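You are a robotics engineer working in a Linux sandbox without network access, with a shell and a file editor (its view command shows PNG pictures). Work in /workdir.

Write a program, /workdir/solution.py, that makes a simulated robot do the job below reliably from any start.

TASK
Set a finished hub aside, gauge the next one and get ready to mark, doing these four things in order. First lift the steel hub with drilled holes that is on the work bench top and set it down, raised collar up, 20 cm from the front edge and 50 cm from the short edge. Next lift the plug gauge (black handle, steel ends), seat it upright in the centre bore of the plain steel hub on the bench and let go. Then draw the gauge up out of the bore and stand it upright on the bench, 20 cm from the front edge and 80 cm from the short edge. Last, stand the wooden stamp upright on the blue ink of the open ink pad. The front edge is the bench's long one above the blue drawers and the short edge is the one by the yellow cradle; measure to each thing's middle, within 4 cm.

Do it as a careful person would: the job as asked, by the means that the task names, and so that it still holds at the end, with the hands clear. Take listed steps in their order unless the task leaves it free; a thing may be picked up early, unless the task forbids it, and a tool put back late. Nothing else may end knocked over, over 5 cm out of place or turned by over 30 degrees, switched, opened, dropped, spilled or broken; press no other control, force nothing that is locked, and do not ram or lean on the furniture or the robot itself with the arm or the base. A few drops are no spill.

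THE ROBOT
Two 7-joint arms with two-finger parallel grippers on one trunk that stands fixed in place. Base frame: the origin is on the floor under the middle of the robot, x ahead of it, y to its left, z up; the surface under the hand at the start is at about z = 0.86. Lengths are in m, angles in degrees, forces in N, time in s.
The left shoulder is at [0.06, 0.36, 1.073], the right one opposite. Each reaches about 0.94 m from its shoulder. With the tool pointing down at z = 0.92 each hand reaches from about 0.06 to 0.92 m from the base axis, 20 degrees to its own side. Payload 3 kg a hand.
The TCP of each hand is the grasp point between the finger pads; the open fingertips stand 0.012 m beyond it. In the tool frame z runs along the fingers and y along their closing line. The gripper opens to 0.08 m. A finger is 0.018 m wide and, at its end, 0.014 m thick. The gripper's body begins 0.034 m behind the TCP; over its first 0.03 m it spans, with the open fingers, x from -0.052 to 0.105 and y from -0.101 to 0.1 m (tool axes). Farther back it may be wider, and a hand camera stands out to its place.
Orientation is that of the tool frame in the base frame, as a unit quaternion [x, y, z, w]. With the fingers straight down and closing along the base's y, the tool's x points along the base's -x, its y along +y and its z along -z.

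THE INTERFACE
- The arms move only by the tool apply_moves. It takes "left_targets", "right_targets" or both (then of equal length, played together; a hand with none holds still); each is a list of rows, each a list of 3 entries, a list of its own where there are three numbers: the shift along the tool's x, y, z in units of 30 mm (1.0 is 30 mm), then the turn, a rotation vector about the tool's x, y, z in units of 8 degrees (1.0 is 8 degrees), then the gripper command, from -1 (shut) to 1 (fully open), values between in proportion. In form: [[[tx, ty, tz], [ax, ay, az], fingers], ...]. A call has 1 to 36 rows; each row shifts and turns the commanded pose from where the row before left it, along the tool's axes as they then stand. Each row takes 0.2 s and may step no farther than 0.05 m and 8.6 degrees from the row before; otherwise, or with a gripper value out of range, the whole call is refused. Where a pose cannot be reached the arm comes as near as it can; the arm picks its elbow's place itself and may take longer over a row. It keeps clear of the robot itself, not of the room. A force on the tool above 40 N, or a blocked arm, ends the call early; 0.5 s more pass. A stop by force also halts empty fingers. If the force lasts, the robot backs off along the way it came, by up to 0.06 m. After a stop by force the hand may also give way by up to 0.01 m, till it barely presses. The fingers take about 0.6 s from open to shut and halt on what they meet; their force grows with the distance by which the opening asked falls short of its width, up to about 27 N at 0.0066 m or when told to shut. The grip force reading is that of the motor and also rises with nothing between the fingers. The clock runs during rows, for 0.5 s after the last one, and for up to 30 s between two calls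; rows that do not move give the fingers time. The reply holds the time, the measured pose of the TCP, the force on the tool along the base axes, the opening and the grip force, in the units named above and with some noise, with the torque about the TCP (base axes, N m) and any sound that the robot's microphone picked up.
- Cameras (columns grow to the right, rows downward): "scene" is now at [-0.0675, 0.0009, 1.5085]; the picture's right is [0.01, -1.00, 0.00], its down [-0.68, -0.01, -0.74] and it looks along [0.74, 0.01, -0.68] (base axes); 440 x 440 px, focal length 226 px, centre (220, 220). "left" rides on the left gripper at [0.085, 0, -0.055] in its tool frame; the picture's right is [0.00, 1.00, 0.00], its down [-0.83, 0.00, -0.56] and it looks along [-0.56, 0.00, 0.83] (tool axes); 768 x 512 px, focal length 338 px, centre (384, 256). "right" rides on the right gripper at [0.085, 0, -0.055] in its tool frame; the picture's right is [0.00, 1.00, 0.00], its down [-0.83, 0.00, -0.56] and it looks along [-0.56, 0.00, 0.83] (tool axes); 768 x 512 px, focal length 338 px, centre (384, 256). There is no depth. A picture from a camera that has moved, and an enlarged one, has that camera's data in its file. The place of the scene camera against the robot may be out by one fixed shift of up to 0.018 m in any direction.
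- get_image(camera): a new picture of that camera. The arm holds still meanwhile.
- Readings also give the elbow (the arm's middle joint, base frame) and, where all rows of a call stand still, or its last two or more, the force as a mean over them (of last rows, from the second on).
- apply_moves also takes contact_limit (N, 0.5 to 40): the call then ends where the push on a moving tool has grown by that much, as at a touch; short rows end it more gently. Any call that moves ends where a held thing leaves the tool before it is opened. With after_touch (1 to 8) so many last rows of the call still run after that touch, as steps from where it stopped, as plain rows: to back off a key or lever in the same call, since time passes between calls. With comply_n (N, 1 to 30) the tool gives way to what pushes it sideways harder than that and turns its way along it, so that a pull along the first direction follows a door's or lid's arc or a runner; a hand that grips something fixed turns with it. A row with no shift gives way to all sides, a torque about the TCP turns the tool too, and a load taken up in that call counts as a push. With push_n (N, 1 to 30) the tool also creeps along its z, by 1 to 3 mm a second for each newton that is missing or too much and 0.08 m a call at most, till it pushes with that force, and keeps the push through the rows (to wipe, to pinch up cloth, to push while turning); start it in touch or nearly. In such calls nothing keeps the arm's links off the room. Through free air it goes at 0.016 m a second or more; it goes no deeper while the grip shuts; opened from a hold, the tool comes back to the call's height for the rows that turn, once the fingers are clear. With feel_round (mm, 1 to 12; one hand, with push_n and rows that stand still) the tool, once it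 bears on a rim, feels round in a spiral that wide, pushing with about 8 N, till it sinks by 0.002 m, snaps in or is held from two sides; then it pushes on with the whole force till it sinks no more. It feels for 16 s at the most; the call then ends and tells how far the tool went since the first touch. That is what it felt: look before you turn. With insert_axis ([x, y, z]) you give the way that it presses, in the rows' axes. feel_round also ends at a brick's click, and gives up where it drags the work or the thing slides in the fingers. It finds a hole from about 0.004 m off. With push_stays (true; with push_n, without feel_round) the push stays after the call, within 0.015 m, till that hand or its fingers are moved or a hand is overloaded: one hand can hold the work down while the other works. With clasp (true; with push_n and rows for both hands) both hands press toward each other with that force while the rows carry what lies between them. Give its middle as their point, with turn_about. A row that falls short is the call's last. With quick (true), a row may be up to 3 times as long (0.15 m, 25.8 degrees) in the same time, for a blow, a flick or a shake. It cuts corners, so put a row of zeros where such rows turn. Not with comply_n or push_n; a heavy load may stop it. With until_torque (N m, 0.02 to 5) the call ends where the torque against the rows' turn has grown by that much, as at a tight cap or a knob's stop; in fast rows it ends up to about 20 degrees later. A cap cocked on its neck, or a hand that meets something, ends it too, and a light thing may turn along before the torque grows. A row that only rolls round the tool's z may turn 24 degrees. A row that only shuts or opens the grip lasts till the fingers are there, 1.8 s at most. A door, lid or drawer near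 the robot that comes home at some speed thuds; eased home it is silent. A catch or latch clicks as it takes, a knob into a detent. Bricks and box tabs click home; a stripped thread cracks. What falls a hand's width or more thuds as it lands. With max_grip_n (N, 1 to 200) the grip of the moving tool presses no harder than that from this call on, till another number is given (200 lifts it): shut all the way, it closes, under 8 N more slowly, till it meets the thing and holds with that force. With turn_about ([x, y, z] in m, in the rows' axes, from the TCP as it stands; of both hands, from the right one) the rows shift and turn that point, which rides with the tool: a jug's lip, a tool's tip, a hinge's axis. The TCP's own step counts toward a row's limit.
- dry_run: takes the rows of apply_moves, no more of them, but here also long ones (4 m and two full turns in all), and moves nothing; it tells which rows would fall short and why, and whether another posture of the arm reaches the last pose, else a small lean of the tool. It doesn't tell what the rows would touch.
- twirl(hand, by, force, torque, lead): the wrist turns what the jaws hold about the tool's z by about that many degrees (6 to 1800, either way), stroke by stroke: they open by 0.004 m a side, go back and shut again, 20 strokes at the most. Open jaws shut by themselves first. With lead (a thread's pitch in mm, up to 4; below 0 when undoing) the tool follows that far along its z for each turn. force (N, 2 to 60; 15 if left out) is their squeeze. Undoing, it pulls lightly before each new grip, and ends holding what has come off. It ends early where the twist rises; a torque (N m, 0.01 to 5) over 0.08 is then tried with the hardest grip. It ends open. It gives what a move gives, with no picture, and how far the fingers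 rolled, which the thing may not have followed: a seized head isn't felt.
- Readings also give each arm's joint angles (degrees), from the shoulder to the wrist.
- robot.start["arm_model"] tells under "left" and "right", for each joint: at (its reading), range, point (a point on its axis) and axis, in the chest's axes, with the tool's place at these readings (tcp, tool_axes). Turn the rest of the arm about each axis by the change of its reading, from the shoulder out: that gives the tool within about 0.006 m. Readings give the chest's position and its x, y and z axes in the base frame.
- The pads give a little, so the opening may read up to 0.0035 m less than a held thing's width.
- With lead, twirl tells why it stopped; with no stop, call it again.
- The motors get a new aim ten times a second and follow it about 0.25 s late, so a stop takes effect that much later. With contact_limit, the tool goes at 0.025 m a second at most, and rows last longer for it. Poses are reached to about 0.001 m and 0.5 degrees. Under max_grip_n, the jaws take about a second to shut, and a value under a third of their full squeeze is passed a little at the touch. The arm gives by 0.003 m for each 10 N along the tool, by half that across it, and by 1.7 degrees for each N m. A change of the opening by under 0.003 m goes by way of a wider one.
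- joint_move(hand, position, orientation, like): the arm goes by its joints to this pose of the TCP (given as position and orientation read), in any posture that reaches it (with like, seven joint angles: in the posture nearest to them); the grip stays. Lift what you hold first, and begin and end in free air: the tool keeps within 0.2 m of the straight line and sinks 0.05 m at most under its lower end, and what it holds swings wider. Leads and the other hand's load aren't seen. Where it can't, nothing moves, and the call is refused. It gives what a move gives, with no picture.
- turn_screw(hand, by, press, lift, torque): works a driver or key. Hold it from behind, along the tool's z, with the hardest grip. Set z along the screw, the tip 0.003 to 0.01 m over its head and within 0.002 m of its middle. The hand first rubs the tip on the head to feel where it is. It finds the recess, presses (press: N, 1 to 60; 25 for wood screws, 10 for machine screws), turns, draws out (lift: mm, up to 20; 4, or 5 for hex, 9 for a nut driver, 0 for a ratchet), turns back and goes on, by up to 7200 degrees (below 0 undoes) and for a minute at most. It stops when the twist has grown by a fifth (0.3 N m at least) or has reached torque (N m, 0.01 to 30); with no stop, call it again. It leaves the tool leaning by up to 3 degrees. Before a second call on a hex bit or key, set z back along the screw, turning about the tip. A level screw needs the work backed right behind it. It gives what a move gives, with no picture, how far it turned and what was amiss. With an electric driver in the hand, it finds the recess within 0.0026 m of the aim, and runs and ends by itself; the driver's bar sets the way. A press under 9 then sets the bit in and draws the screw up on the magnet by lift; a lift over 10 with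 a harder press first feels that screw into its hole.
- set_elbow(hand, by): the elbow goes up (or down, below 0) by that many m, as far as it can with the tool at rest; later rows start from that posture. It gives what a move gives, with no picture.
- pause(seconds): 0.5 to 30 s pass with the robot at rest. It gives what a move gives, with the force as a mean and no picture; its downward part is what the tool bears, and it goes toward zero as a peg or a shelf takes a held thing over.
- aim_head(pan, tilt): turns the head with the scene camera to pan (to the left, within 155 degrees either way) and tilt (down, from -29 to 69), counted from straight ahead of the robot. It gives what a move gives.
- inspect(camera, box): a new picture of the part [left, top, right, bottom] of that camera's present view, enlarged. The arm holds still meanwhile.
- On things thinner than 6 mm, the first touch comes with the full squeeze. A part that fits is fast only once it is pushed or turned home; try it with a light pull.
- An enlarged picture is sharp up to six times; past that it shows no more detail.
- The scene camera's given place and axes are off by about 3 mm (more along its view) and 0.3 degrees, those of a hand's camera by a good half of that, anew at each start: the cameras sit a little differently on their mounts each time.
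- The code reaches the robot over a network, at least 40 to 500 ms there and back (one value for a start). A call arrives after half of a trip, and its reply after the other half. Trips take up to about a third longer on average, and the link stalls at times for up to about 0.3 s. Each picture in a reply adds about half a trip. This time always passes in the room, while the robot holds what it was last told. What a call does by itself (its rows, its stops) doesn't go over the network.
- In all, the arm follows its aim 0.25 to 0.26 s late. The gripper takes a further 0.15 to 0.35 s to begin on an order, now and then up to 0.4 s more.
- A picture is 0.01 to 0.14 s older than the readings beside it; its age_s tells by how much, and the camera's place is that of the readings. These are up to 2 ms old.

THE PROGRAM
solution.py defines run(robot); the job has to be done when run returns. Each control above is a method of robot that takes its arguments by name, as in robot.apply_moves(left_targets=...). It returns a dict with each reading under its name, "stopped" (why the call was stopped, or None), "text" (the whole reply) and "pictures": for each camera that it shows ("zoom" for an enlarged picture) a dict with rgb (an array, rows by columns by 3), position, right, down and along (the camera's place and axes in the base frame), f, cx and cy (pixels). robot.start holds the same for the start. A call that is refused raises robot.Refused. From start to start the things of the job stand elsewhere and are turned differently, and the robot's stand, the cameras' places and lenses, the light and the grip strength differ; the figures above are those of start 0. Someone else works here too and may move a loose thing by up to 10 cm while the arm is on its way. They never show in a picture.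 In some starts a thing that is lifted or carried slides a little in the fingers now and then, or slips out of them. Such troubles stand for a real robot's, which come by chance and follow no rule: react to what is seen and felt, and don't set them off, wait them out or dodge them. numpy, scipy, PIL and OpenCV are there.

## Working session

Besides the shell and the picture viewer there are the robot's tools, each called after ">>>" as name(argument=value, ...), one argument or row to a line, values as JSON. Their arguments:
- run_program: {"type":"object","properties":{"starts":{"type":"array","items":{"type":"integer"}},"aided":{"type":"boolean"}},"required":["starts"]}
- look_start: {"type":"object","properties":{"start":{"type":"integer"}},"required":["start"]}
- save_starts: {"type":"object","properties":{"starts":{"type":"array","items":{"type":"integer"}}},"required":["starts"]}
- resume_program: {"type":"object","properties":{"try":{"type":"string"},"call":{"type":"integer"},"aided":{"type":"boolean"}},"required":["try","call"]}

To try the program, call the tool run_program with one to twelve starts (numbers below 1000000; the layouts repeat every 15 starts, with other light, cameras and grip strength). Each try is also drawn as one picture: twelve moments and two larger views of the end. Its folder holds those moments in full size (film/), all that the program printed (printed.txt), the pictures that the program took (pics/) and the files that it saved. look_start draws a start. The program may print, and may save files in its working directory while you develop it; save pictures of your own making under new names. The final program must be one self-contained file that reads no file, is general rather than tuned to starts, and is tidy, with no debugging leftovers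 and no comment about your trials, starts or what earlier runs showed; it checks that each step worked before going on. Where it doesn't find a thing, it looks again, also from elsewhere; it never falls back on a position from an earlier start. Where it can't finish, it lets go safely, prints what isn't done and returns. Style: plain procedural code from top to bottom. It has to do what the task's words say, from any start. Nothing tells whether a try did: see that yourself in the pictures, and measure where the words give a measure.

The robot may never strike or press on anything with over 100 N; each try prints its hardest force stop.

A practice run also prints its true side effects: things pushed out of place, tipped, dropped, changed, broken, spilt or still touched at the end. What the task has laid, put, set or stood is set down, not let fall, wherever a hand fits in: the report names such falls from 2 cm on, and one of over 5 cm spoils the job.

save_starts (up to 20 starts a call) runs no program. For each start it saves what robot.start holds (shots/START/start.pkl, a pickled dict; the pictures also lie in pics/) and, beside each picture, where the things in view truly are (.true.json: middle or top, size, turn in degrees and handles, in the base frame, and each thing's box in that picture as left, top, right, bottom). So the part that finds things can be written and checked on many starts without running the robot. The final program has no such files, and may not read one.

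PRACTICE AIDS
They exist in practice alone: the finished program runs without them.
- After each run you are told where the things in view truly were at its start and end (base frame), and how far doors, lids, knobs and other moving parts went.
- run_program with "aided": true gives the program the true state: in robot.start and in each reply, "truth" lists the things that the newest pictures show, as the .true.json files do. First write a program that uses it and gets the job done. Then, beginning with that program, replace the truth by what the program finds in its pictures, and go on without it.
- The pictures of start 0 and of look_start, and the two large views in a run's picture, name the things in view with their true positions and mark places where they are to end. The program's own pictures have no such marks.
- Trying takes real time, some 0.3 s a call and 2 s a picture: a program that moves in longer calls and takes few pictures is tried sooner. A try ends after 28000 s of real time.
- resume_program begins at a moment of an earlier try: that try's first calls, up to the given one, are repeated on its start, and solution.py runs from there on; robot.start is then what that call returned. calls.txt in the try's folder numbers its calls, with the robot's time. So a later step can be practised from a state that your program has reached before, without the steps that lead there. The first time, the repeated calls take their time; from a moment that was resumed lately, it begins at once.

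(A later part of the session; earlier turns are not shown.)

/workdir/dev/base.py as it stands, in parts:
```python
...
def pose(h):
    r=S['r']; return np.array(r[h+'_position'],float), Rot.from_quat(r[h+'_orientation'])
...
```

View /workdir/dev/v1.png

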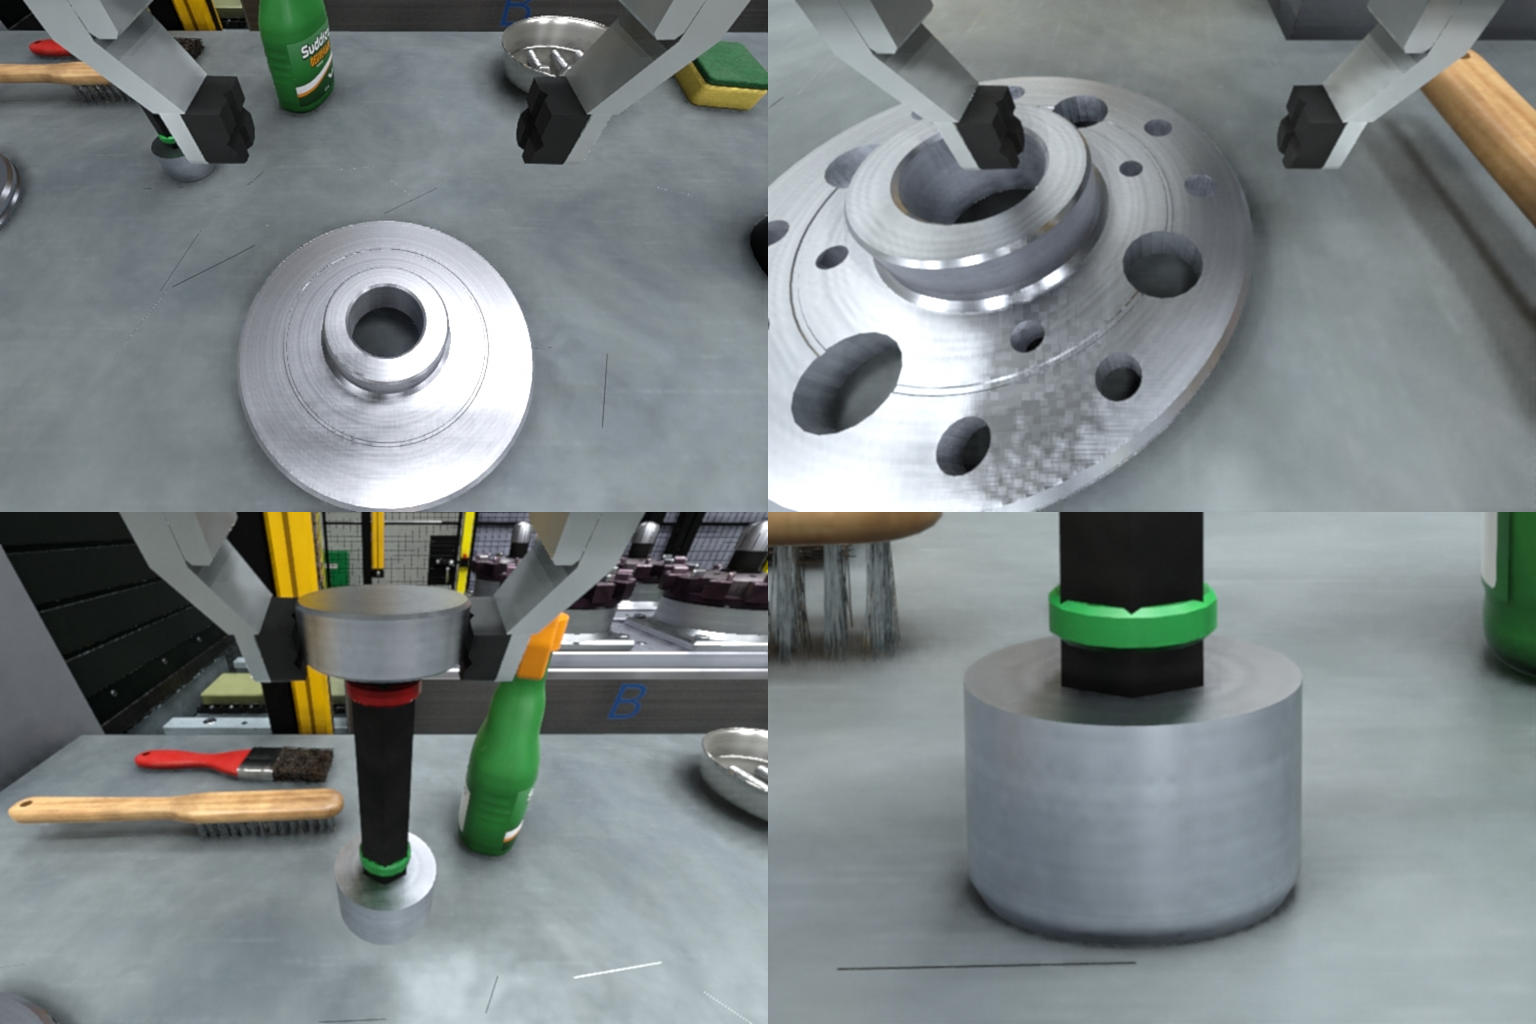

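```bash
cd /workdir; python dev/fing.py; cat > dev/t0.py <<'E'
import pickle,cv2,numpy as np
from scipy.spatial.transform import Rotation as Rot
np.set_printoptions(precision=2,suppress=True,linewidth=200)
meds=[]
for s in range(15):
    d=pickle.load(open(f'data/survey{s}.pkl','rb'))
    for h in ('left','right'):
        V=[v for v in d['views'] if v[0]==h]
        med=np.median([v[1]['rgb'] for v in V],0).astype(np.uint8); meds.append(med)
        _,p,pos,q=V[0]; R=Rot.from_quat(q)
        if s<4: print(s,h,R.inv().apply(p['position']-pos)*1000, R.inv().apply(p['along'])*100,R.inv().apply(p['right'])*100,[np.median(v[1]['rgb'][300:420].reshape(-1,3),0) for v in V[:3]])
m=np.mean(meds,0)[::-1,::-1]
cv2.imwrite('dev/v1.png',np.vstack([cv2.resize(np.clip(1.5*x[:200,100:400],0,255).astype(np.uint8),None,fx=4,fy=4,interpolation=cv2.INTER_CUBIC)[200:] for x in (m,meds[6][::-1,::-1].astype(float))])[...,::-1])
E
python dev/t0.py
```

```text
[ 85.006   0.11  -54.15   -0.562   0.      0.827] [0.774 0.753 0.46  0.001 0.001 0.001]
0 left [ 83.59   1.24 -53.31] [-56.27   0.06  82.66] [ -0.09 100.    -0.14] [array([142., 148., 158.]), array([108., 111., 110.]), array([104., 107., 104.])]
0 right [ 85.41  -0.53 -54.66] [-56.26   0.04  82.67] [ -0.1  100.    -0.11] [array([119., 127., 130.]), array([67., 68., 57.]), array([62., 62., 54.])]
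1 left [ 85.57   1.72 -53.5 ] [-56.09   0.17  82.79] [ -0.01 100.    -0.22] [array([130., 127., 130.]), array([80., 78., 73.]), array([82., 79., 72.])]
1 right [ 85.51  -0.71 -54.25] [-56.18   0.03  82.73] [ -0.04 100.    -0.07] [array([148., 148., 140.]), array([87., 83., 63.]), array([73., 69., 53.])]
2 left [ 86.    -0.99 -53.37] [-56.22   0.19  82.69] [ -0.06 100.    -0.28] [array([104., 109., 122.]), array([72., 74., 78.]), array([70., 72., 75.])]
2 right [ 84.6   -0.3  -54.73] [-56.19  -0.05  82.71] [ -0.13 100.    -0.04] [array([120., 127., 136.]), array([68., 69., 62.]), array([58., 59., 48.])]
3 left [ 85.     1.35 -53.33] [-56.31  -0.05  82.65] [  0.04 100.     0.09] [array([130., 129., 132.]), array([83., 81., 76.]), array([81., 79., 71.])]
3 right [ 85.86  -0.14 -54.37] [-56.31   0.07  82.63] [  0.25 100.     0.09] [array([124., 123., 119.]), array([72., 69., 51.]), array([58., 56., 43.])]
```

View /workdir/dev/v1.png

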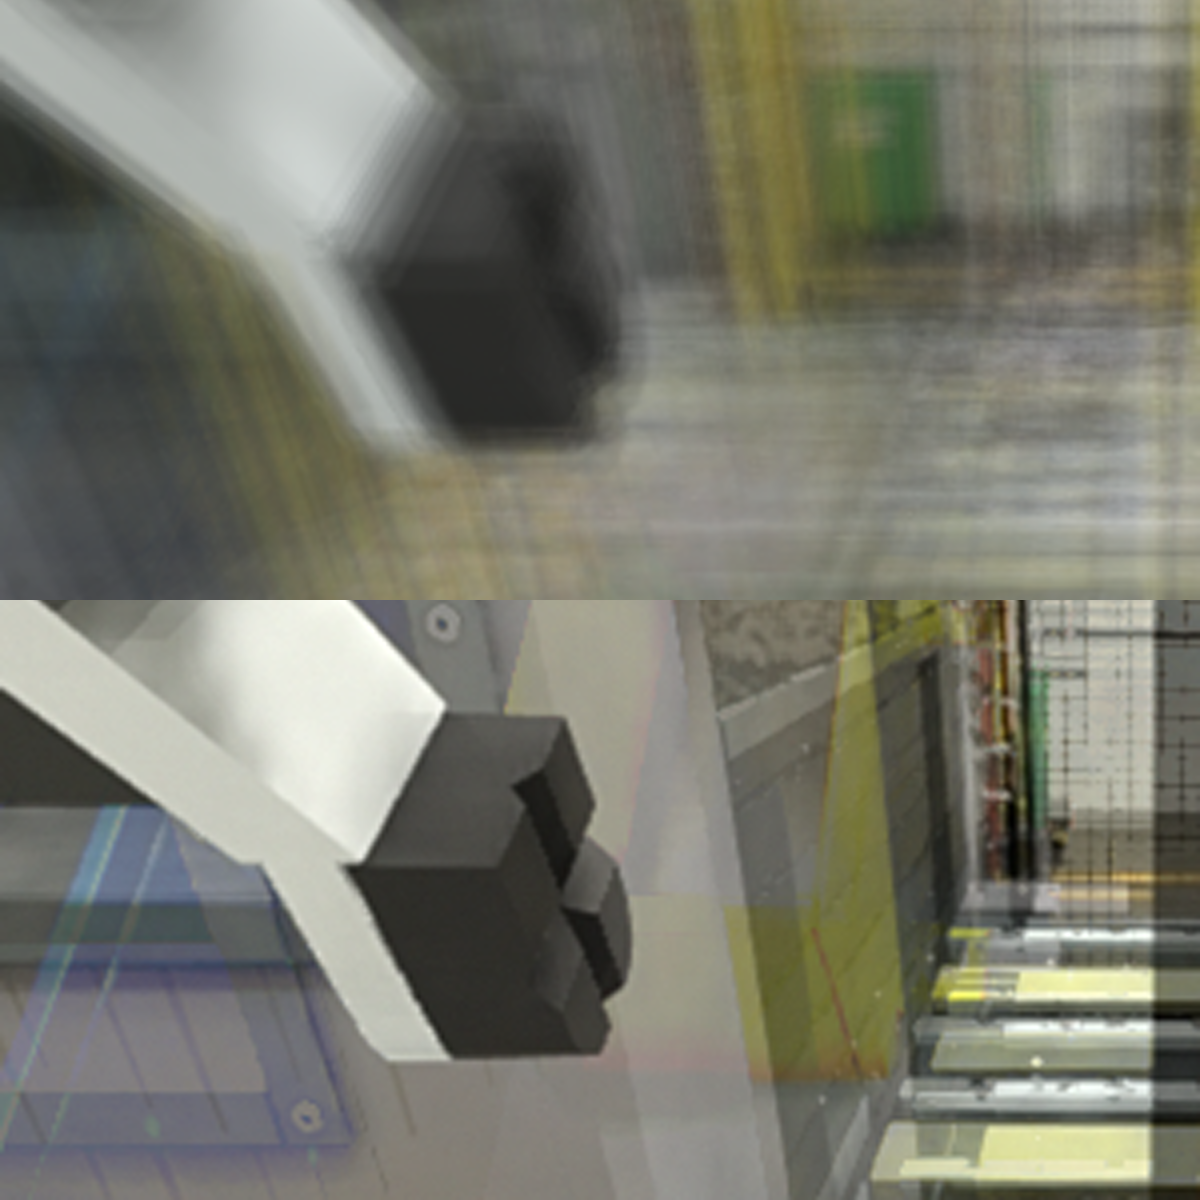

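```bash
mkdir -p /workdir/src; cd /workdir; cat > src/p0_head.py <<'E'
"""Set the drilled hub aside, gauge the plain hub, stand the gauge down and ink the stamp.

Lengths are in metres, angles in degrees and forces in newtons. A pose is a pair of a position
and a rotation matrix in the base frame. The origin of a thing is the middle of its underside.
"""
import itertools

import cv2
import numpy as np
from scipy import ndimage
from scipy.spatial.transform import Rotation

HANDS = ("left", "right")
UP = np.array([0.0, 0.0, 1.0])
BENCH_Z = 0.86

# Round things as stacks of cylinders: (radius, bottom, top).
HUB_RADIUS = 0.095
BORE_RADIUS = 0.023
HUB = [(0.0945, 0.0, 0.0135), (0.0375, 0.0135, 0.0335)]
GAUGE = [(0.0228, 0.001, 0.030), (0.0095, 0.030, 0.124), (0.023, 0.124, 0.140)]
STAMP_BASE = (0.031, 0.016, 0.016)
STAMP_KNOB = [(0.012, 0.018), (0.007, 0.033), (0.011, 0.047), (0.016, 0.056), (0.016, 0.066),
              (0.011, 0.074), (0.004, 0.078)]
INK_SIZE = (0.096, 0.058)
INK_HEIGHT = 0.014


class Trouble(Exception):
    """A step did not go as planned."""


# ---------------------------------------------------------------- geometry

def unit(vector):
    return vector / np.maximum(np.linalg.norm(vector, axis=-1, keepdims=True), 1e-9)


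def turn(axis, degrees):
    return Rotation.from_rotvec(unit(np.asarray(axis, float)) * np.radians(degrees)).as_matrix()


def heading(degrees):
    return np.array([np.cos(np.radians(degrees)), np.sin(np.radians(degrees)), 0.0])


def bearing(vector):
    return float(np.degrees(np.arctan2(vector[1], vector[0])))


def angle_between(first, second):
    return float(np.degrees(np.arccos(np.clip(unit(first) @ unit(second), -1, 1))))


def on_bench(point, height=0.0):
    return np.array([point[0], point[1], BENCH_Z + height])


def flat_distance(first, second):
    return float(np.hypot(first[0] - second[0], first[1] - second[1]))


def circle(radius, height, count):
    angles = np.linspace(0, 2 * np.pi, count, endpoint=False)
    return np.stack([radius * np.cos(angles), radius * np.sin(angles), np.full(count, height)], 1)


def box_corners(xs, ys, zs):
    return np.array(list(itertools.product(xs, ys, zs)), float)


def best_on_grid(score, start, spans, counts):
    """Maximise a vectorised score on ever finer grids round the best point so far."""
    best, spans = np.array(start, float), np.array(spans, float)
    for count in counts:
        grid = best + np.array(list(itertools.product(*[np.linspace(-s, s, count) for s in spans])))
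        scores = score(grid)
        best, spans = grid[np.argmax(scores)], spans * 2.5 / (count - 1)
    return best, float(np.max(scores))

E
cat > src/p1_pictures.py <<'E'

# ---------------------------------------------------------------- pictures

def project(view, points):
    offset = points - view["position"]
    scale = view["f"] / np.maximum(offset @ view["along"], 1e-3)
    return np.stack([view["cx"] - 0.5 + scale * (offset @ view["right"]),
                     view["cy"] - 0.5 + scale * (offset @ view["down"])], -1)


def rays(view, pixels):
    """Directions through pixels, scaled to unit depth."""
    return (view["along"] + (pixels[..., :1] + 0.5 - view["cx"]) / view["f"] * view["right"]
            + (pixels[..., 1:] + 0.5 - view["cy"]) / view["f"] * view["down"])


def at_height(view, pixels, height):
    """Where the rays through pixels meet a level plane that high above the bench."""
    ray = rays(view, np.asarray(pixels, float))
    drop = BENCH_Z + height - view["position"][2]
    return view["position"] + ray * drop / np.minimum(ray[..., 2:], -1e-3)


def sample(view, image, points):
    """Values of an image of this view at 3D points; zero outside the picture."""
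    pixels = np.clip(project(view, points), -1e4, 1e4).astype(np.float32)
    values = cv2.remap(image, pixels.reshape(-1, pixels.shape[-2], 2), None, cv2.INTER_LINEAR)
    return values.reshape(pixels.shape[:-1] + image.shape[2:])


def silhouette(view, hulls):
    mask = np.zeros(view["rgb"].shape[:2], np.uint8)
    for points in hulls:
        pixels = np.round(np.clip(project(view, points), -4000, 4000) * 16).astype(np.int32)
        cv2.fillConvexPoly(mask, cv2.convexHull(pixels), 1, shift=4)
    return mask


def finger_hulls(pose, gap):
    hulls = []
    for side in (1, -1):
        pad = box_corners((-0.011, 0.011), (gap / 2 - 0.003, gap / 2 + 0.017), (-0.008, 0.013))
        shank = np.vstack([box_corners((-0.011, 0.011), (gap / 2 + 0.006, gap / 2 + 0.018), (-0.004,)),
                           box_corners((-0.014, 0.014), (gap / 2 + 0.004, gap / 2 + 0.046), (-0.045,))])
        hulls += [pose[0] + (part * (1, side, 1)) @ pose[1].T for part in (pad, shank)]
    return hulls


def make_view(picture, pose, gap, lens):
    """A hand camera's picture with its place and colours corrected and the fingers masked."""
    view = dict(picture, pose=pose, gap=gap)
    view["position"] = np.asarray(picture["position"]) + pose[1] @ lens["shift"]
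    view["image"] = picture["rgb"].astype(np.float32) * lens["gain"].astype(np.float32)
    view["free"] = 1 - silhouette(view, finger_hulls(pose, gap)).astype(np.float32)
    return view


def level_grid(xs, ys, height):
    return np.stack(np.broadcast_arrays(xs[:, None], ys[None, :], BENCH_Z + height), -1)


def calibrate_lens(views):
    """Colour gains that make the bench mid grey, and the camera's offset from its given place.

    The offset is found from the borders between the black pads and the grey fingers.
    """
    first = views[0]
    bench = level_grid(np.arange(0.42, 0.85, 0.01), np.arange(-0.5, 0.55, 0.01), 0.0)
    colours = np.vstack([sample(view, view["image"], bench)[sample(view, view["free"], bench) > 0.99]
                         for view in views])
    gain = 128 / np.maximum(np.median(colours, 0), 10)

    grey = cv2.GaussianBlur(np.median([view["image"].mean(2) for view in views], 0), (0, 0), 1.0)
    run = np.linspace(0.12, 0.88, 12)[:, None]
    corner = np.array([0.009, first["gap"] / 2 + 0.0092, -0.005])
    border = np.vstack([corner + run * (0, 0, 0.0155), corner + run * (-0.018, 0, 0)])
    position, rotation = first["pose"]

    def contrast(shifts):
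        total = 0
        for side, outward in itertools.product((1, -1), (1, -1)):
            points = (border + (0, outward * 0.0005, 0)) * (1, side, 1) - shifts[:, None]
            total = total + outward * sample(first, grey, position + points @ rotation.T).mean(1)
        return total

    shift, _ = best_on_grid(contrast, np.zeros(3), [0.005] * 3, (17, 7, 7))
    return {"gain": gain, "shift": shift}


def edge_field(view, blur):
    """Per pixel, the direction of the edge as a doubled angle, weighted by its soft strength."""
    key = ("edges", blur)
    if key not in view:
        image = cv2.GaussianBlur(view["image"], (0, 0), blur)
        gx = cv2.Sobel(image, cv2.CV_32F, 1, 0, scale=blur / 8)
        gy = cv2.Sobel(image, cv2.CV_32F, 0, 1, scale=blur / 8)
        xx, yy, xy = (gx * gx).mean(2), (gy * gy).mean(2), (gx * gy).mean(2)
        strength = np.sqrt(xx + yy) + 1e-3
        weight = view["free"] / (strength * (strength + 6))
        view[key] = np.dstack([(xx - yy) * weight, 2 * xy * weight])
    return view[key]


def edge_support(view, blur, points, tangents):
    """How well the picture shows an edge at each 3D point that runs along its tangent."""
    run = unit(project(view, points + 0.001 * tangents) - project(view, points))
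    field = sample(view, edge_field(view, blur), points)
    return -(field[..., 0] * (run[..., 0] ** 2 - run[..., 1] ** 2)
             + field[..., 1] * 2 * run[..., 0] * run[..., 1])


def hidden_by(cylinder, points, eye):
    radius, bottom, top = cylinder
    ray = eye - points
    a = np.maximum((ray[:, :2] ** 2).sum(1), 1e-12)
    b = (ray[:, :2] * points[:, :2]).sum(1)
    c = (points[:, :2] ** 2).sum(1) - (radius - 0.0005) ** 2
    root = np.sqrt(np.maximum(b * b - a * c, 0))
    rise = np.where(np.abs(ray[:, 2]) < 1e-9, 1e-9, ray[:, 2])
    ends = np.sort([(bottom + 0.0005 - points[:, 2]) / rise, (top - 0.0005 - points[:, 2]) / rise], 0)
    enter = np.maximum(np.maximum((-b - root) / a, ends[0]), 0)
    return np.minimum(np.minimum((-b + root) / a, ends[1]), 1) > enter + 1e-6


def outline(cylinders, eye, rings=()):
    """Visible edge points and their tangents of a stack of cylinders, in its own frame."""
    points, tangents = [], []
    for radius, height in [(c[0], z) for c in cylinders for z in c[1:]] + list(rings):
        ring = circle(radius, height, int(np.clip(radius * 1800, 16, 72)))
        points.append(ring)
        tangents.append(unit(np.cross(UP, ring)))
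    for radius, bottom, top in cylinders:
        distance = np.hypot(*eye[:2])
        if distance > radius * 1.5:
            for side in (1, -1):
                flank = radius * heading(bearing(eye) + side * np.degrees(np.arccos(radius / distance)))
                heights = np.arange(bottom + 0.002, top, 0.004)
                points.append(flank + heights[:, None] * UP)
                tangents.append(np.tile(UP, (len(heights), 1)))
    points, tangents = np.vstack(points), np.vstack(tangents)
    seen = ~np.any([hidden_by(cylinder, points, eye) for cylinder in cylinders], 0)
    return points[seen], tangents[seen]


def colour_masks(view):
    """Soft masks of the colours by which the things are known."""
    if "masks" not in view:
        image = cv2.GaussianBlur(view["image"], (0, 0), 0.7)
        hue, saturation, value = cv2.split(cv2.cvtColor(image / 255, cv2.COLOR_RGB2HSV))
        chroma = saturation * value
        masks = {
            "green": (hue > 95) & (hue < 165) & (saturation > 0.3) & (chroma > 0.08),
            "red": ((hue > 335) | (hue < 14)) & (saturation > 0.4) & (chroma > 0.08),
            "blue": (hue > 205) & (hue < 245) & (saturation > 0.33) & (chroma > 0.15),
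            "wood": (hue > 14) & (hue < 42) & (saturation > 0.22) & (saturation < 0.8) & (chroma > 0.09),
            "black": (value < 0.28) & (chroma < 0.1),
            "steel": (value > 0.25) & (saturation < 0.3),
        }
        view["masks"] = {name: mask * view["free"] for name, mask in masks.items()}
    return view["masks"]


def blobs(mask, least):
    """Middles and pixel lists of the connected patches of a mask."""
    count, labels, stats, middles = cv2.connectedComponentsWithStats((mask > 0.5).astype(np.uint8))
    return [(middles[i], np.argwhere(labels == i)[:, ::-1].astype(float))
            for i in range(1, count) if stats[i, cv2.CC_STAT_AREA] >= least]

E
cat > dev/load.py <<'E'
import pickle,glob,numpy as np,cv2,time,sys
np.set_printoptions(precision=4,suppress=True,linewidth=200)
exec(''.join(open(f).read() for f in sorted(glob.glob('/workdir/src/p*.py'))))
RAW=dict(gain=np.ones(3),shift=np.zeros(3))
def survey_views(s):
    d=pickle.load(open(f'/workdir/data/survey{s}.pkl','rb'))
    out=[];lens={}
    for h in HANDS:
        V=[(v[1],(np.array(v[2]),Rotation.from_quat(v[3]).as_matrix()),0.08) for v in d['views'] if v[0]==h]
        lens[h]=calibrate_lens([make_view(*v,RAW) for v in V])
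        out.append([make_view(*v,lens[h]) for v in V])
    return out,d['truth'],lens
def show(name,ims,cols=2,flip=True):
    ims=[np.clip(i,0,255).astype(np.uint8) for i in ims]
    ims=[np.dstack([i]*3) if i.ndim==2 else i for i in ims]
    if flip: ims=[i[::-1,::-1] for i in ims]
    while len(ims)%cols: ims.append(ims[0]*0)
    cv2.imwrite(f'/workdir/dev/{name}.png',np.vstack([np.hstack(ims[i:i+cols]) for i in range(0,len(ims),cols)])[...,::-1])
E
cat > dev/t1.py <<'E'
exec(open('/workdir/dev/load.py').read())
S=[]
for s in range(15):
    V,T,L=survey_views(s)
    for i,h in enumerate(HANDS):
        v=V[i][0]; p,R=v['pose']
        true=R.T@(v['position']-p)
        S.append([*L[h]['shift']*1000,*true*1000])
        print(s,h,np.round(S[-1],2),np.round(L[h]['gain'],2))
print(np.mean(S,0),np.std(S,0))
E
python dev/t1.py
```

```text
0 left [  0.73  -1.51  -3.9   84.33  -0.27 -57.21] [0.79 0.74 0.72]
0 right [ -2.86   0.99   0.84  82.54   0.46 -53.82] [1.   0.93 0.91]
1 left [ -1.4   -2.65  -0.47  84.17  -0.93 -53.98] [0.91 0.89 0.93]
1 right [ -1.4    1.25   1.72  84.1    0.54 -52.53] [0.87 0.88 0.92]
2 left [  0.89   0.47  -3.12  86.88  -0.51 -56.49] [1.07 1.   0.94]
2 right [  0.89  -0.15  -0.99  85.49  -0.46 -55.73] [0.97 0.92 0.86]
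3 left [ -0.99  -0.62  -1.88  84.01   0.72 -55.2 ] [0.86 0.84 0.87]
3 right [ -0.36  -1.1   -3.6   85.49  -1.24 -57.96] [1.02 1.02 1.06]
4 left [ -0.11   1.1   -2.76  85.86   1.41 -56.3 ] [1.01 0.95 0.94]
4 right [ -1.4    0.15   2.65  83.49  -0.45 -51.77] [1.19 1.15 1.17]
5 left [  0.47  -0.47  -4.59  86.09   0.52 -58.56] [0.97 0.95 1.03]
5 right [  0.62  -0.36  -1.4   85.82  -0.96 -56.01] [1.16 1.22 1.34]
6 left [ -2.97   1.14  -0.47  82.2   -0.09 -53.82] [1.05 0.98 0.99]
6 right [ -0.99   0.89   0.52  83.86   0.74 -54.22] [1.05 1.   0.99]
7 left [  1.72  -1.4    0.26  85.41  -0.9  -53.81] [0.83 0.78 0.8 ]
7 right [ -0.52  -0.89   0.99  84.88  -0.82 -53.43] [1.1  1.17 1.27]
8 left [ -0.89  -1.25  -1.61  85.41  -0.8  -55.17] [1.05 0.97 0.97]
8 right [ -0.52   0.47  -1.14  84.5   -0.39 -55.64] [1.19 1.12 1.15]
9 left [  1.1   -0.36   0.26  85.15   0.32 -53.77] [0.87 0.81 0.78]
9 right [ -0.73   2.35  -0.73  84.65   2.06 -55.3 ] [0.92 0.87 0.86]
10 left [  2.97   0.36  -4.48  86.41   0.68 -58.8 ] [0.96 0.88 0.88]
10 right [ -0.36   1.51  -0.89  84.8    1.62 -55.15] [1.04 0.97 0.98]
11 left [  1.51  -2.5   -0.11  85.14  -2.06 -54.39] [0.99 0.95 0.95]
11 right [ -0.73  -1.77  -0.78  84.39  -1.61 -55.35] [1.29 1.21 1.19]
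12 left [ -0.15   0.11  -2.14  84.26   1.46 -56.26] [0.91 0.84 0.83]
12 right [ -3.39   1.98  -1.51  82.37   1.88 -56.16] [1.   0.95 0.92]
13 left [ -0.89  -0.36  -1.36  84.41   0.73 -55.29] [1.1  1.06 1.05]
13 right [ -0.62  -0.11  -0.89  84.95  -0.68 -55.41] [1.27 1.2  1.21]
14 left [  0.99   0.89   0.78  84.71   0.29 -53.24] [0.9  0.88 0.87]
14 right [  1.88   0.36  -1.62  86.85   0.55 -56.17] [1.13 1.09 1.06]
[ -0.2506  -0.0496  -1.081   84.7549   0.0601 -55.2306] [1.4244 1.2148 1.7242 1.1497 1.0227 1.6303]
```

```bash
cd /workdir; python - <<'E'
import re
s=open('src/p1_pictures.py').read()
old=s[s.index('def make_view'):s.index('def level_grid')]
new='''def camera_axes(picture):
    return Rotation.from_matrix(np.column_stack([picture[k] for k in ("right", "down", "along")])).as_matrix()


def new_lens(picture, pose):
    """How a hand camera is said to sit on its tool, with no corrections yet."""
    return {"place": pose[1].T @ (picture["position"] - pose[0]), "axes": pose[1].T @ camera_axes(picture),
            "shift": np.zeros(3), "gain": np.ones(3)}


def make_view(picture, gap, lens):
    """A hand camera's picture with its place and colours corrected and the fingers masked."""
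    rotation = camera_axes(picture) @ lens["axes"].T
    view = dict(picture, pose=(picture["position"] - rotation @ lens["place"], rotation), gap=gap)
    view["position"] = picture["position"] + rotation @ lens["shift"]
    view["image"] = picture["rgb"].astype(np.float32) * lens["gain"].astype(np.float32)
    view["free"] = 1 - silhouette(view, finger_hulls(view["pose"], gap)).astype(np.float32)
    return view


'''
s=s.replace(old,new)
open('src/p1_pictures.py','w').write(s)
E
cat > src/p2_find.py <<'E'

# ---------------------------------------------------------------- finding things

def top_down(view, xs, ys, height):
    """The view redrawn as if from straight above; rows run along x and columns along y."""
    grid = level_grid(xs, ys, height)
    ahead = (grid - view["position"]) @ view["along"] > 0.02
    free = cv2.erode((sample(view, view["free"], grid) > 0.99) * ahead.astype(np.float32), np.ones((7, 7)))
    return {"image": sample(view, view["image"], grid), "free": free}


def edge_strength(views, starts, run, lengths, outward):
    """Median change of colour across each of some parallel lines on the bench top."""
    points = starts[:, None] + lengths[None, :, None] * run
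    changes = []
    for view in views:
        inner, outer = (sample(view, view["image"], points + side * 0.003 * outward) for side in (-1, 1))
        seen = np.all([sample(view, view["free"], points + side * 0.003 * outward) > 0.99 for side in (-1, 1)], 0)
        changes.append(np.where(seen, np.abs(inner - outer).max(-1), np.nan))
    changes = np.hstack(changes)
    return np.array([np.nanmedian(row) if np.isfinite(row).sum() > 20 else 0.0 for row in changes])


def first_edge(strength):
    """Index of the first strong peak, or None."""
    strong = np.flatnonzero(strength > max(12.0, 0.4 * strength.max()))
    return None if len(strong) == 0 else strong[0] + int(np.argmax(strength[strong[0]:strong[0] + 6]))


def find_bench(views):
    """The corner between the front and the short edge, with the directions into the bench."""
    best = None
    steps = np.arange(0.0, 0.5, 0.002)
    for skew in np.arange(-12, 12.1, 0.75):
        inward, leftward = heading(skew), heading(skew + 90)
        starts = on_bench((0.6, 0.0)) - steps[:, None] * inward
        strength = edge_strength(views, starts, leftward, np.arange(-0.5, 0.65, 0.01), inward)
        index = first_edge(strength)
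        if index is not None and (best is None or strength[index] > best[0]):
            best = (strength[index], starts[index], inward, leftward)
    if best is None:
        return None
    _, front, inward, leftward = best
    starts = front + np.arange(0.45, 1.15, 0.002)[:, None] * leftward
    index = first_edge(edge_strength(views, starts, inward, np.arange(0.01, 0.25, 0.004), leftward))
    return None if index is None else {"corner": starts[index], "inward": inward, "rightward": -leftward}


def bench_point(bench, from_front, from_short):
    return bench["corner"] + from_front * bench["inward"] + from_short * bench["rightward"]


def over_bench(bench, points, margin=0.0):
    offset = points - bench["corner"]
    deep, along = offset @ bench["inward"], offset @ bench["rightward"]
    return (deep > margin) & (deep < 0.85 - margin) & (along > margin) & (along < 1.6 - margin)


def fit_outline(views, cylinders, origin, span, rotation=np.eye(3), rings=()):
    """Slide a round thing level until its outline lies on the pictures' edges."""
    distance = min(np.linalg.norm(view["position"] - origin) / view["f"] for view in views)
    for reach, counts in ((span, (13,)), (span / 4, (7, 7))):
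        blur = float(np.clip(np.round(reach / 8 / distance), 1, 4))
        models = [outline(cylinders, rotation.T @ (view["position"] - origin), rings) for view in views]

        def score(places):
            places = np.column_stack([places, np.full(len(places), origin[2])])[:, None]
            return sum(edge_support(view, blur, places + points @ rotation.T, tangents @ rotation.T).mean(1)
                       for view, (points, tangents) in zip(views, models))

        place, total = best_on_grid(score, origin[:2], [reach] * 2, counts)
        origin = np.array([*place, origin[2]])
    return origin, total / len(views)


def showing(views, points, share=0.5):
    """The views in which at least that share of the points is in sight."""
    return [view for view in views if sample(view, view["free"], points[None]).mean() >= share]


def ring_response(plan, radius, cell):
    reach = int(radius / cell) + 3
    rows, columns = np.mgrid[-reach:reach + 1, -reach:reach + 1]
    weight = np.exp(-0.5 * (np.hypot(rows, columns) - radius / cell) ** 2)
    doubled = 2 * np.arctan2(rows, columns)
    field = edge_field(plan, 1.0)
    return sum(cv2.filter2D(field[..., i], -1, (weight * wave(doubled) / weight.sum()).astype(np.float32),
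                            borderType=cv2.BORDER_CONSTANT) for i, wave in enumerate((np.cos, np.sin)))


def hole_evidence(views, centre):
    """How clearly the flange shows four large holes on a circle."""
    rim = circle(0.013, 0.0, 16)
    holes = centre + circle(0.065, HUB[0][2], 120)[:, None] + rim
    support = np.mean([edge_support(view, 1.0, holes, unit(np.cross(UP, rim))).mean(1) for view in views], 0)
    return float(support.reshape(4, 30).mean(0).max())


def find_hubs(views, middle, reach):
    """Hubs that lie collar up within reach of a point, the clearest first."""
    cell = 0.003
    xs, ys = (np.arange(m - reach - 0.11, m + reach + 0.11, cell) for m in middle[:2])
    responses = []
    for view in views:
        flange, collar = top_down(view, xs, ys, HUB[0][2]), top_down(view, xs, ys, HUB[1][2])
        responses.append(ring_response(flange, HUB[0][0], cell) * 0.5
                         + ring_response(collar, HUB[1][0], cell) * 0.25
                         + ring_response(collar, BORE_RADIUS + 0.001, cell) * 0.25)
    response = np.sort(responses, 0)[-3:].mean(0)
    peaks = np.argwhere((response == ndimage.maximum_filter(response, 41)) & (response > 0.1))
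    hubs = []
    for row, column in sorted(peaks, key=lambda peak: -response[tuple(peak)])[:4]:
        centre = on_bench((xs[row], ys[column]))
        usable = showing(views, centre + circle(0.06, 0.02, 24), 0.6)
        if usable and flat_distance(centre, middle) <= reach:
            centre, score = fit_outline(usable, HUB, centre, 0.008, rings=[(BORE_RADIUS + 0.0007, HUB[1][2])])
            if score > 0.2:
                hubs.append({"origin": centre, "score": score, "holes": hole_evidence(usable, centre)})
    return sorted(hubs, key=lambda hub: -hub["score"])


def gauge_colours(view, origin, rotation):
    """How well a gauge in this pose explains the black handle and the two coloured rings."""
    eye = rotation.T @ (view["position"] - origin)
    facing = np.array([heading(bearing(eye) + side) for side in (-35, 0, 35)])
    masks, found = colour_masks(view), []
    for colour, radius, heights in (("black", 0.0096, np.arange(0.048, 0.108, 0.004)),
                                    ("green", 0.011, [0.040]), ("red", 0.011, [0.115])):
        points = np.vstack([radius * facing + height * UP for height in heights])
        points = points[~np.any([hidden_by(c, points, eye) for c in (GAUGE[0], GAUGE[2])], 0)]
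        if len(points):
            points = (origin + points @ rotation.T)[None]
            free = sample(view, view["free"], points).sum()
            mask = masks[colour] if colour == "black" else cv2.dilate(masks[colour], np.ones((3, 3)))
            if free > 0.4 * points.shape[1]:
                found.append(sample(view, mask, points).sum() / free)
    return float(np.mean(found)) if len(found) >= 2 else None


def lying_rotation(direction):
    return turn(UP, direction) @ turn((0, 1, 0), 90)


def find_gauge(views, middle, reach):
    """The gauge, standing or lying, within reach of a point; it is traced from its green ring."""
    guesses = []
    for view in views:
        for pixel, patch in blobs(colour_masks(view)["green"], 3):
            ring = at_height(view, pixel, 0.039)
            width = np.ptp(patch, axis=0).max() * np.linalg.norm(ring - view["position"]) / view["f"]
            if flat_distance(ring, middle) > reach + 0.04 or width > 0.05:
                continue
            poses = [(on_bench(ring + 0.007 * heading(bearing(ring - view["position"]))), np.eye(3))]
            ring = on_bench(at_height(view, pixel, 0.028), GAUGE[0][0])
            poses += [(ring - 0.039 * heading(way), lying_rotation(way)) for way in range(0, 360, 5)]
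            fits = [gauge_colours(view, *pose) or 0.0 for pose in poses]
            guesses += [(fits[i], *poses[i]) for i in (0, 1 + int(np.argmax(fits[1:]))) if fits[i] > 0.5]
    best, tried = None, []
    for _, origin, rotation in sorted(guesses, key=lambda guess: -guess[0]):
        if any(flat_distance(origin, o) < 0.01 and np.allclose(rotation, r, atol=0.1) for o, r in tried):
            continue
        tried.append((origin, rotation))
        usable = showing(views, origin + np.outer(np.arange(0, 0.14, 0.01), rotation[:, 2]), 0.6)
        if not usable:
            continue
        origin, edges = fit_outline(usable, GAUGE, origin, 0.014, rotation)
        colours = [c for c in (gauge_colours(view, origin, rotation) for view in usable) if c is not None]
        if colours and np.mean(colours) > 0.5 and edges > 0.15:
            score = (edges + np.mean(colours)) * min(len(usable), 2) / min(len(views), 2)
            if best is None or score > best["score"]:
                best = {"origin": origin, "rotation": rotation, "score": score, "edges": edges}
    return best


def stamp_hulls(origin, rotation):
    x, y, z = STAMP_BASE
    rings = [circle(radius, height, 14) for radius, height in STAMP_KNOB]
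    parts = [box_corners((-x, x), (-y, y), (0.004, z)), np.vstack(rings[:2]), np.vstack(rings[1:3]),
             np.vstack(rings[2:])]
    return [origin + part @ rotation.T for part in parts]


def window(view, point, size):
    """The wood mask of a view cut down to a square round a point."""
    half = int(size * view["f"] / max((point - view["position"]) @ view["along"], 0.05))
    height, width = view["free"].shape
    left, top = np.clip(project(view, point).astype(int) - half, 0, (width - 2, height - 2))
    part = np.s_[top:top + 2 * half, left:left + 2 * half]
    return dict(view, rgb=view["rgb"][part], free=view["free"][part], wood=colour_masks(view)["wood"][part],
                cx=view["cx"] - left, cy=view["cy"] - top)


def stamp_overlap(windows, origin, rotation):
    hulls = stamp_hulls(origin, rotation)
    shares = []
    for part in windows:
        drawn = silhouette(part, hulls) * part["free"]
        shares.append((drawn * part["wood"]).sum() / (np.maximum(drawn, part["wood"]).sum() + 1))
    return float(np.mean(shares))


def climb(score, start, steps, rounds=5):
    """Maximise a score by trying one step at a time, with ever shorter steps."""
    best, steps = np.array(start, float), np.array(steps, float)
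    value = score(best)
    while rounds:
        trials = [best + side * step for step in np.diag(steps) for side in (1, -1)]
        values = [score(trial) for trial in trials]
        if max(values) > value:
            best, value = trials[int(np.argmax(values))], max(values)
        else:
            steps, rounds = steps / 2, rounds - 1
    return best, value


def stamp_pose(rest, middle, yaw, floor=0.0):
    """Pose of the stamp from the way it rests, its middle on the bench and its turn."""
    lean, height = {"upright": (np.eye(3), 0.0), "on side": (turn((1, 0, 0), 90), 0.016),
                    "on end": (turn((0, 1, 0), 104), 0.031)}[rest]
    rotation = turn(UP, yaw) @ lean
    return on_bench(np.asarray(middle[:2]) - 0.035 * rotation[:2, 2], height + floor), rotation


def find_stamp(views, middle, reach, floor=0.0):
    """The stamp, standing or lying, within reach of a point; its outline is fitted to wood colour."""
    best, tried = None, []
    for view in views:
        wood = cv2.morphologyEx(colour_masks(view)["wood"], cv2.MORPH_CLOSE, np.ones((5, 5)))
        for pixel, patch in blobs(wood, 60):
            spot = at_height(view, pixel, floor + 0.028)
            scale = (spot - view["position"]) @ view["along"] / view["f"]
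            if (flat_distance(spot, middle) > reach + 0.02 or not 0.0006 < len(patch) * scale ** 2 < 0.007
                    or np.ptp(patch, axis=0).max() * scale > 0.15
                    or any(flat_distance(spot, other) < 0.02 for other in tried)):
                continue
            tried.append(spot)
            usable = showing(views, spot + circle(0.025, 0.0, 8), 0.7) or [view]
            usable = sorted(usable, key=lambda v: np.linalg.norm(v["position"] - spot))[:4]
            windows = [window(other, spot, 0.085) for other in usable]
            for rest, yaws, favour in (("upright", 180, 0.05), ("on side", 360, 0.0), ("on end", 360, 0.0)):
                def score(x):
                    return stamp_overlap(windows, *stamp_pose(rest, x[:2], x[2], floor)) + favour

                starts = sorted(([*spot[:2], yaw] for yaw in range(0, yaws, 30)), key=score)[-2:]
                x, value = max((climb(score, x, (0.008, 0.008, 16)) for x in starts), key=lambda fit: fit[1])
                if value > 0.55 and (best is None or value > best["score"]):
                    origin, rotation = stamp_pose(rest, x[:2], x[2], floor)
                    best = {"origin": origin, "rotation": rotation, "score": value}
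    return best


def find_ink(views, middle, reach):
    """The blue ink within reach of a point; the x axis of its rotation is its long side."""
    half = np.array(INK_SIZE) / 2
    run = np.linspace(-0.9, 0.9, 12)
    border = np.vstack([np.column_stack(pair) for side in (np.ones(12), -np.ones(12))
                        for pair in ((run, side), (side, run))])
    across = np.where(np.abs(border) == 1, border, 0)
    probes = [np.column_stack([border * half + depth * across, np.zeros(len(border))])
              for depth in (-0.006, -0.002, 0.002, 0.006)]
    best = None
    for view in views:
        for _, patch in blobs(colour_masks(view)["blue"], 150):
            points = at_height(view, patch, INK_HEIGHT)[:, :2].astype(np.float32)
            centre, size, angle = cv2.minAreaRect(points)
            if flat_distance(centre, middle) > reach + 0.02 or not 0.05 < max(size) < 0.125 or min(size) > 0.085:
                continue
            usable = showing(views, on_bench(centre, INK_HEIGHT) + circle(0.04, 0.0, 12), 0.4) or [view]
            fields = [(2 * colour_masks(other)["blue"] - 1) * other["free"] for other in usable]

            def score(grid):
                turns = Rotation.from_euler("z", grid[:, 2:], degrees=True).as_matrix().transpose(0, 2, 1)
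                places = np.column_stack([grid[:, :2], np.full(len(grid), BENCH_Z + INK_HEIGHT)])[:, None]
                return np.mean([side * sample(other, field, places + probe @ turns).mean(1)
                                for other, field in zip(usable, fields)
                                for side, probe in zip((1, 1, -1, -1), probes)], 0)

            for yaw in (angle, angle + 90):
                x, value = best_on_grid(score, [*centre, yaw], (0.016, 0.016, 12), (9, 5, 5, 5))
                if value > 0.4 and (best is None or value > best["score"]):
                    best = {"origin": on_bench(x, INK_HEIGHT), "rotation": turn(UP, x[2]), "score": value}
    return best

E
cat > dev/load.py <<'E'
import pickle,glob,numpy as np,cv2,time,sys
np.set_printoptions(precision=4,suppress=True,linewidth=200)
exec(''.join(open(f).read() for f in sorted(glob.glob('/workdir/src/p*.py'))))
def start_lens(st,h):
    m=st['arm_model'][h]; C=np.array(st['chest axes']).T
    pose=(np.array(st[h+'_position']),Rotation.from_matrix(C@np.array(m['tool_axes']).T).as_matrix())
    return new_lens(st['pictures'][h],pose)
def survey_views(s,cal=True):
    d=pickle.load(open(f'/workdir/data/survey{s}.pkl','rb')); st=pickle.load(open(f'/workdir/shots/{s}/start.pkl','rb'))
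    out=[];lens={}
    for h in HANDS:
        V=[v[1] for v in d['views'] if v[0]==h]
        lens[h]=start_lens(st,h)
        lens[h].update(calibrate_lens([make_view(v,0.08,lens[h]) for v in V]))
        if not cal: lens[h]['shift']*=0
        out.append([make_view(v,0.08,lens[h]) for v in V])
    return out,d['truth'],lens
def show(name,ims,cols=2,flip=True):
    ims=[np.clip(i,0,255).astype(np.uint8) for i in ims]
    ims=[np.dstack([i]*3) if i.ndim==2 else i for i in ims]
    if flip: ims=[i[::-1,::-1] for i in ims]
    while len(ims)%cols: ims.append(ims[0]*0)
    cv2.imwrite(f'/workdir/dev/{name}.png',np.vstack([np.hstack(ims[i:i+cols]) for i in range(0,len(ims),cols)])[...,::-1])
def mm(a,b): return np.round((np.array(a[:2])-np.array(b[:2]))*1000,1)
E
cat > dev/t1.py <<'E'
exec(open('/workdir/dev/load.py').read())
for s in (map(int,sys.argv[1:]) if len(sys.argv)>1 else range(15)):
    V,T,L=survey_views(s); A=V[0]+V[1]; t=[time.time()]
    b=find_bench([V[0][0],V[1][0]]); t.append(time.time())
    top=T['work bench_top']['top']; M=on_bench((0.7,0))
    out=f"{s} bench {mm(b['corner'],(top[0]-.42,top[1]+1.07))} {bearing(b['inward']):.1f}"
    for h in find_hubs(A,M,0.65):
        c=min((T['drilled steel hub']['centre'],T['hub bore_top']['top']),key=lambda c:flat_distance(c,h['origin']))
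        out+=f" | {'D' if c is T['drilled steel hub']['centre'] else 'P'} {mm(h['origin'],c)} {h['score']:.2f} {h['holes']:.2f}"
    t.append(time.time())
    g=find_gauge(A,M,0.65); t.append(time.time())
    out+=' | G '+(f"{mm(g['origin'],T['bore plug gauge']['centre'])} {g['rotation'][2,2]:.0f} {g['score']:.2f} {g['edges']:.2f}" if g else 'NONE')
    g=find_stamp(A,M,0.65); t.append(time.time())
    out+=' | S '+(f"{mm(g['origin'],T['rubber stamp']['centre'])} {g['rotation'][2,2]:.0f} {(bearing(g['rotation'][:,0])-T['rubber stamp']['yaw']+90)%180-90:.0f} {g['score']:.2f}" if g else 'NONE')
    g=find_ink(A,M,0.7); t.append(time.time())
    out+=' | I '+(f"{mm(g['origin'],T['ink pad_top']['top'])} {(bearing(g['rotation'][:,0])-T['ink pad_top']['yaw']+90)%180-90:.0f} {g['score']:.2f}" if g else 'NONE')
    print(out,np.round(np.diff(t),1),flush=True)
E
python dev/t1.py
```

```text
0 bench [2. 0.] 0.0 | P [ 0.  -0.6] 0.41 0.01 | D [4.1 1.3] 0.35 0.24 | P [ 328.3 -192.3] 0.20 0.11 | G [ 3.  -0.2] 1 1.45 0.45 | S [ 1.3 -0.9] 1 2 0.97 | I [ 2.7 -1.4] -0 0.54 [0.8 4.3 1.9 4.1 0.3]
1 bench [0. 0.] 0.0 | P [-4.1  3.3] 0.46 0.02 | D [-0.7  3.7] 0.41 0.30 | P [311.2 -98.7] 0.22 0.10 | P [ 328.4 -287.4] 0.22 0.11 | G [-1.6  1.4] 1 1.43 0.43 | S [-1.6  1.3] 1 4 0.98 | I [0.8 2.4] -0 0.56 [0.9 4.2 1.  3.5 0.3]
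2 bench [ 0. -4.] 0.0 | D [ 0.4 -3.3] 0.47 0.49 | P [-1.6 -0.7] 0.46 0.01 | P [ 280.3 -139.1] 0.23 0.15 | G [-3.4  0.2] 1 1.39 0.42 | S [-1.1  1. ] 1 1 0.99 | I [ 0.1 -1.1] 0 0.74 [0.8 4.1 2.  3.8 0.1]
3 bench [ 0. -2.] 0.0 | P [-1.4  3.3] 0.35 0.04 | D [-8.3 -4.1] 0.30 0.11 | P [ 280.  -261.9] 0.24 0.11 | G [-1.4  0.2] 1 1.45 0.45 | S [0.  0.3] 1 -3 0.99 | I [2.8 1.4] 0 0.65 [0.8 4.1 1.8 2.1 0.4]
4 bench [0. 0.] 0.0 | P [-1.9  1.6] 0.51 0.01 | D [1.  1.7] 0.45 0.49 | G [0.2 0.3] 1 1.49 0.49 | S [0.5 0.1] 1 -3 0.98 | I [1.7 0.6] 0 0.69 [0.8 4.1 1.2 2.8 0.4]
5 bench [ 0. -2.] 0.0 | D [-0.6 -0.7] 0.47 0.53 | P [-2.  -2.3] 0.41 0.03 | P [ 311.6 -160.9] 0.22 0.10 | G [-1.  -0.7] 1 1.37 0.42 | S [-1.3 -1.6] 1 -3 0.95 | I [-2.9 -3.6] 0 0.75 [0.8 4.  1.6 3.2 0.1]
6 bench [ 0. -2.] 0.0 | P [-4.7 -1.3] 0.41 0.06 | D [-3.7 -2.7] 0.41 0.30 | P [254.3 -45.6] 0.22 0.12 | G [-1.6  0. ] 1 1.45 0.45 | S [0.1 1.1] 1 -3 0.98 | I [ 2.1 -1.5] -0 0.67 [0.9 4.  1.8 1.9 0.3]
7 bench [ 2. -2.] 0.0 | P [ 0.1 -0.7] 0.43 0.03 | D [ 4.1 -0.7] 0.40 0.36 | P [ 279.8 -263.7] 0.23 0.13 | G [ 0.5 -1.3] 1 1.35 0.40 | S [3.8 0.9] 1 -1 0.98 | I [5.1 1.1] -0 0.51 [0.8 4.1 1.1 4.2 0.3]
8 bench [0. 0.] 0.0 | P [-0.1  2.6] 0.54 0.01 | D [0.4 2.3] 0.45 0.43 | P [295.3  -2.6] 0.22 0.11 | G [-0.2  0.6] 1 1.37 0.38 | S [0.8 0.4] 1 -3 0.91 | I [ 3.5 -2.2] 0 0.65 [0.9 4.1 0.9 4.9 0.4]
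9 bench [2. 0.] 0.0 | D [ 0.3 -2.3] 0.41 0.37 | P [-4.4  0.4] 0.36 0.05 | G [-0.5 -0.4] 1 1.35 0.37 | S [2. 1.] 1 1 0.95 | I [ 3.  -0.8] 1 0.61 [0.9 4.1 1.8 2.6 0.3]
10 bench [ 0. -2.] 0.0 | D [1.3 0.9] 0.41 0.36 | P [-4.3  0.3] 0.41 0.06 | P [224.7 -30. ] 0.22 0.13 | G [ 0.5 -1.4] 1 1.45 0.46 | S [ 0.4 -1.2] 1 -1 0.93 | I [ 1.7 -2.7] 1 0.65 [0.8 4.1 1.2 2.5 0.4]
11 bench [ 2. -2.] 0.0 | P [1.  1.7] 0.47 0.03 | D [2.9 0.4] 0.45 0.43 | P [ 217.3 -427.3] 0.21 0.10 | G [ 0.9 -0.5] 1 1.37 0.39 | S [0.1 0.2] 1 -6 0.96 | I [ 1.2 -2.6] 1 0.75 [0.8 4.  2.  3.3 0.1]
12 bench [ 0. -2.] 0.0 | D [1.7 0.1] 0.44 0.44 | P [-4.3 -1.7] 0.40 0.04 | P [ 239.4 -315.3] 0.21 0.11 | G [-1.  -1.1] 1 1.48 0.48 | S [ 0.  -0.5] 1 -6 0.98 | I [-0.1 -0.1] -1 0.64 [0.8 4.1 1.  2.7 0.4]
13 bench [0. 0.] 0.0 | P [2.3 1. ] 0.45 0.02 | D [-2.3  3. ] 0.43 0.35 | P [181.1 -47.7] 0.21 0.12 | G [-1.   1.4] 1 1.43 0.44 | S [2.  1.9] 1 2 0.98 | I [-1.4  2.5] -0 0.75 [0.8 4.1 2.2 4.3 0.1]
14 bench [0. 0.] 0.0 | P [-1.7  3. ] 0.50 0.01 | D [-2.1  0.1] 0.45 0.51 | P [348.4 -32.6] 0.22 0.13 | G [-1.8  0.6] 1 1.43 0.43 | S [-0.2  0.8] 1 -3 0.97 | I [-2.6  0. ] -0 0.72 [0.8 4.1 1.4 3.3 0.2]
```

```bash
cd /workdir; cat > dev/t2.py <<'E'
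exec(open('/workdir/dev/load.py').read())
def draw(v,pts,centre,half,size=500,col=(255,0,0)):
    c=project(v,centre); r=half*v['f']/((centre-v['position'])@v['along']); k=size/(2*r)
    A=np.array([[k,0,size/2-k*c[0]],[0,k,size/2-k*c[1]]])
    im=cv2.warpAffine(np.clip(v['image'],0,255).astype(np.uint8),A,(size,size),flags=cv2.INTER_CUBIC)
    for u in project(v,pts)@A[:,:2].T+A[:,2]: cv2.circle(im,tuple(np.round(u).astype(int)),1,col,-1)
    return im
if __name__=='__main__':
    ims=[]
    V,T,L=survey_views(3); c=on_bench(T['drilled steel hub']['centre'])
    ring=[(BORE_RADIUS + 0.0007, HUB[1][2])]
    for v in (V[0][1],V[0][3],V[1][1]):
        ims.append(draw(v,c+outline(HUB,v['position']-c,ring)[0],c+UP*.015,0.115))
    V,T,L=survey_views(0)
    for f,h,k in (('runs/004_start0/a10.pkl','right','hub bore_top'),('runs/004_start0/a7.pkl','left','drilled steel hub'),('runs/008_start0/d0.pkl','left','drilled steel hub')):
        d=pickle.load(open(f,'rb')); p=list(d['pictures'].values())[0]; v=make_view(p,0.08,L[h]); c=on_bench(T[k].get('centre',T[k].get('top')))
        print(f,[(mm(x['origin'],c),x['score'],x['holes']) for x in find_hubs([v],c,0.12)])
        ims.append(draw(v,c+outline(HUB,v['position']-c,ring)[0],c+UP*.015,0.115))
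    show('v1',ims,3)
E
python dev/t2.py
```

```text
runs/004_start0/a10.pkl [(array([-0.7, -0.9]), 0.5552890516154843, -0.004484771533776343)]
runs/004_start0/a7.pkl [(array([2.3, 1.4]), 0.35658769146060804, 0.1420402408589948)]
runs/008_start0/d0.pkl [(array([ 1.5, -0.1]), 0.2750475667198794, 0.24415545508791323)]
```

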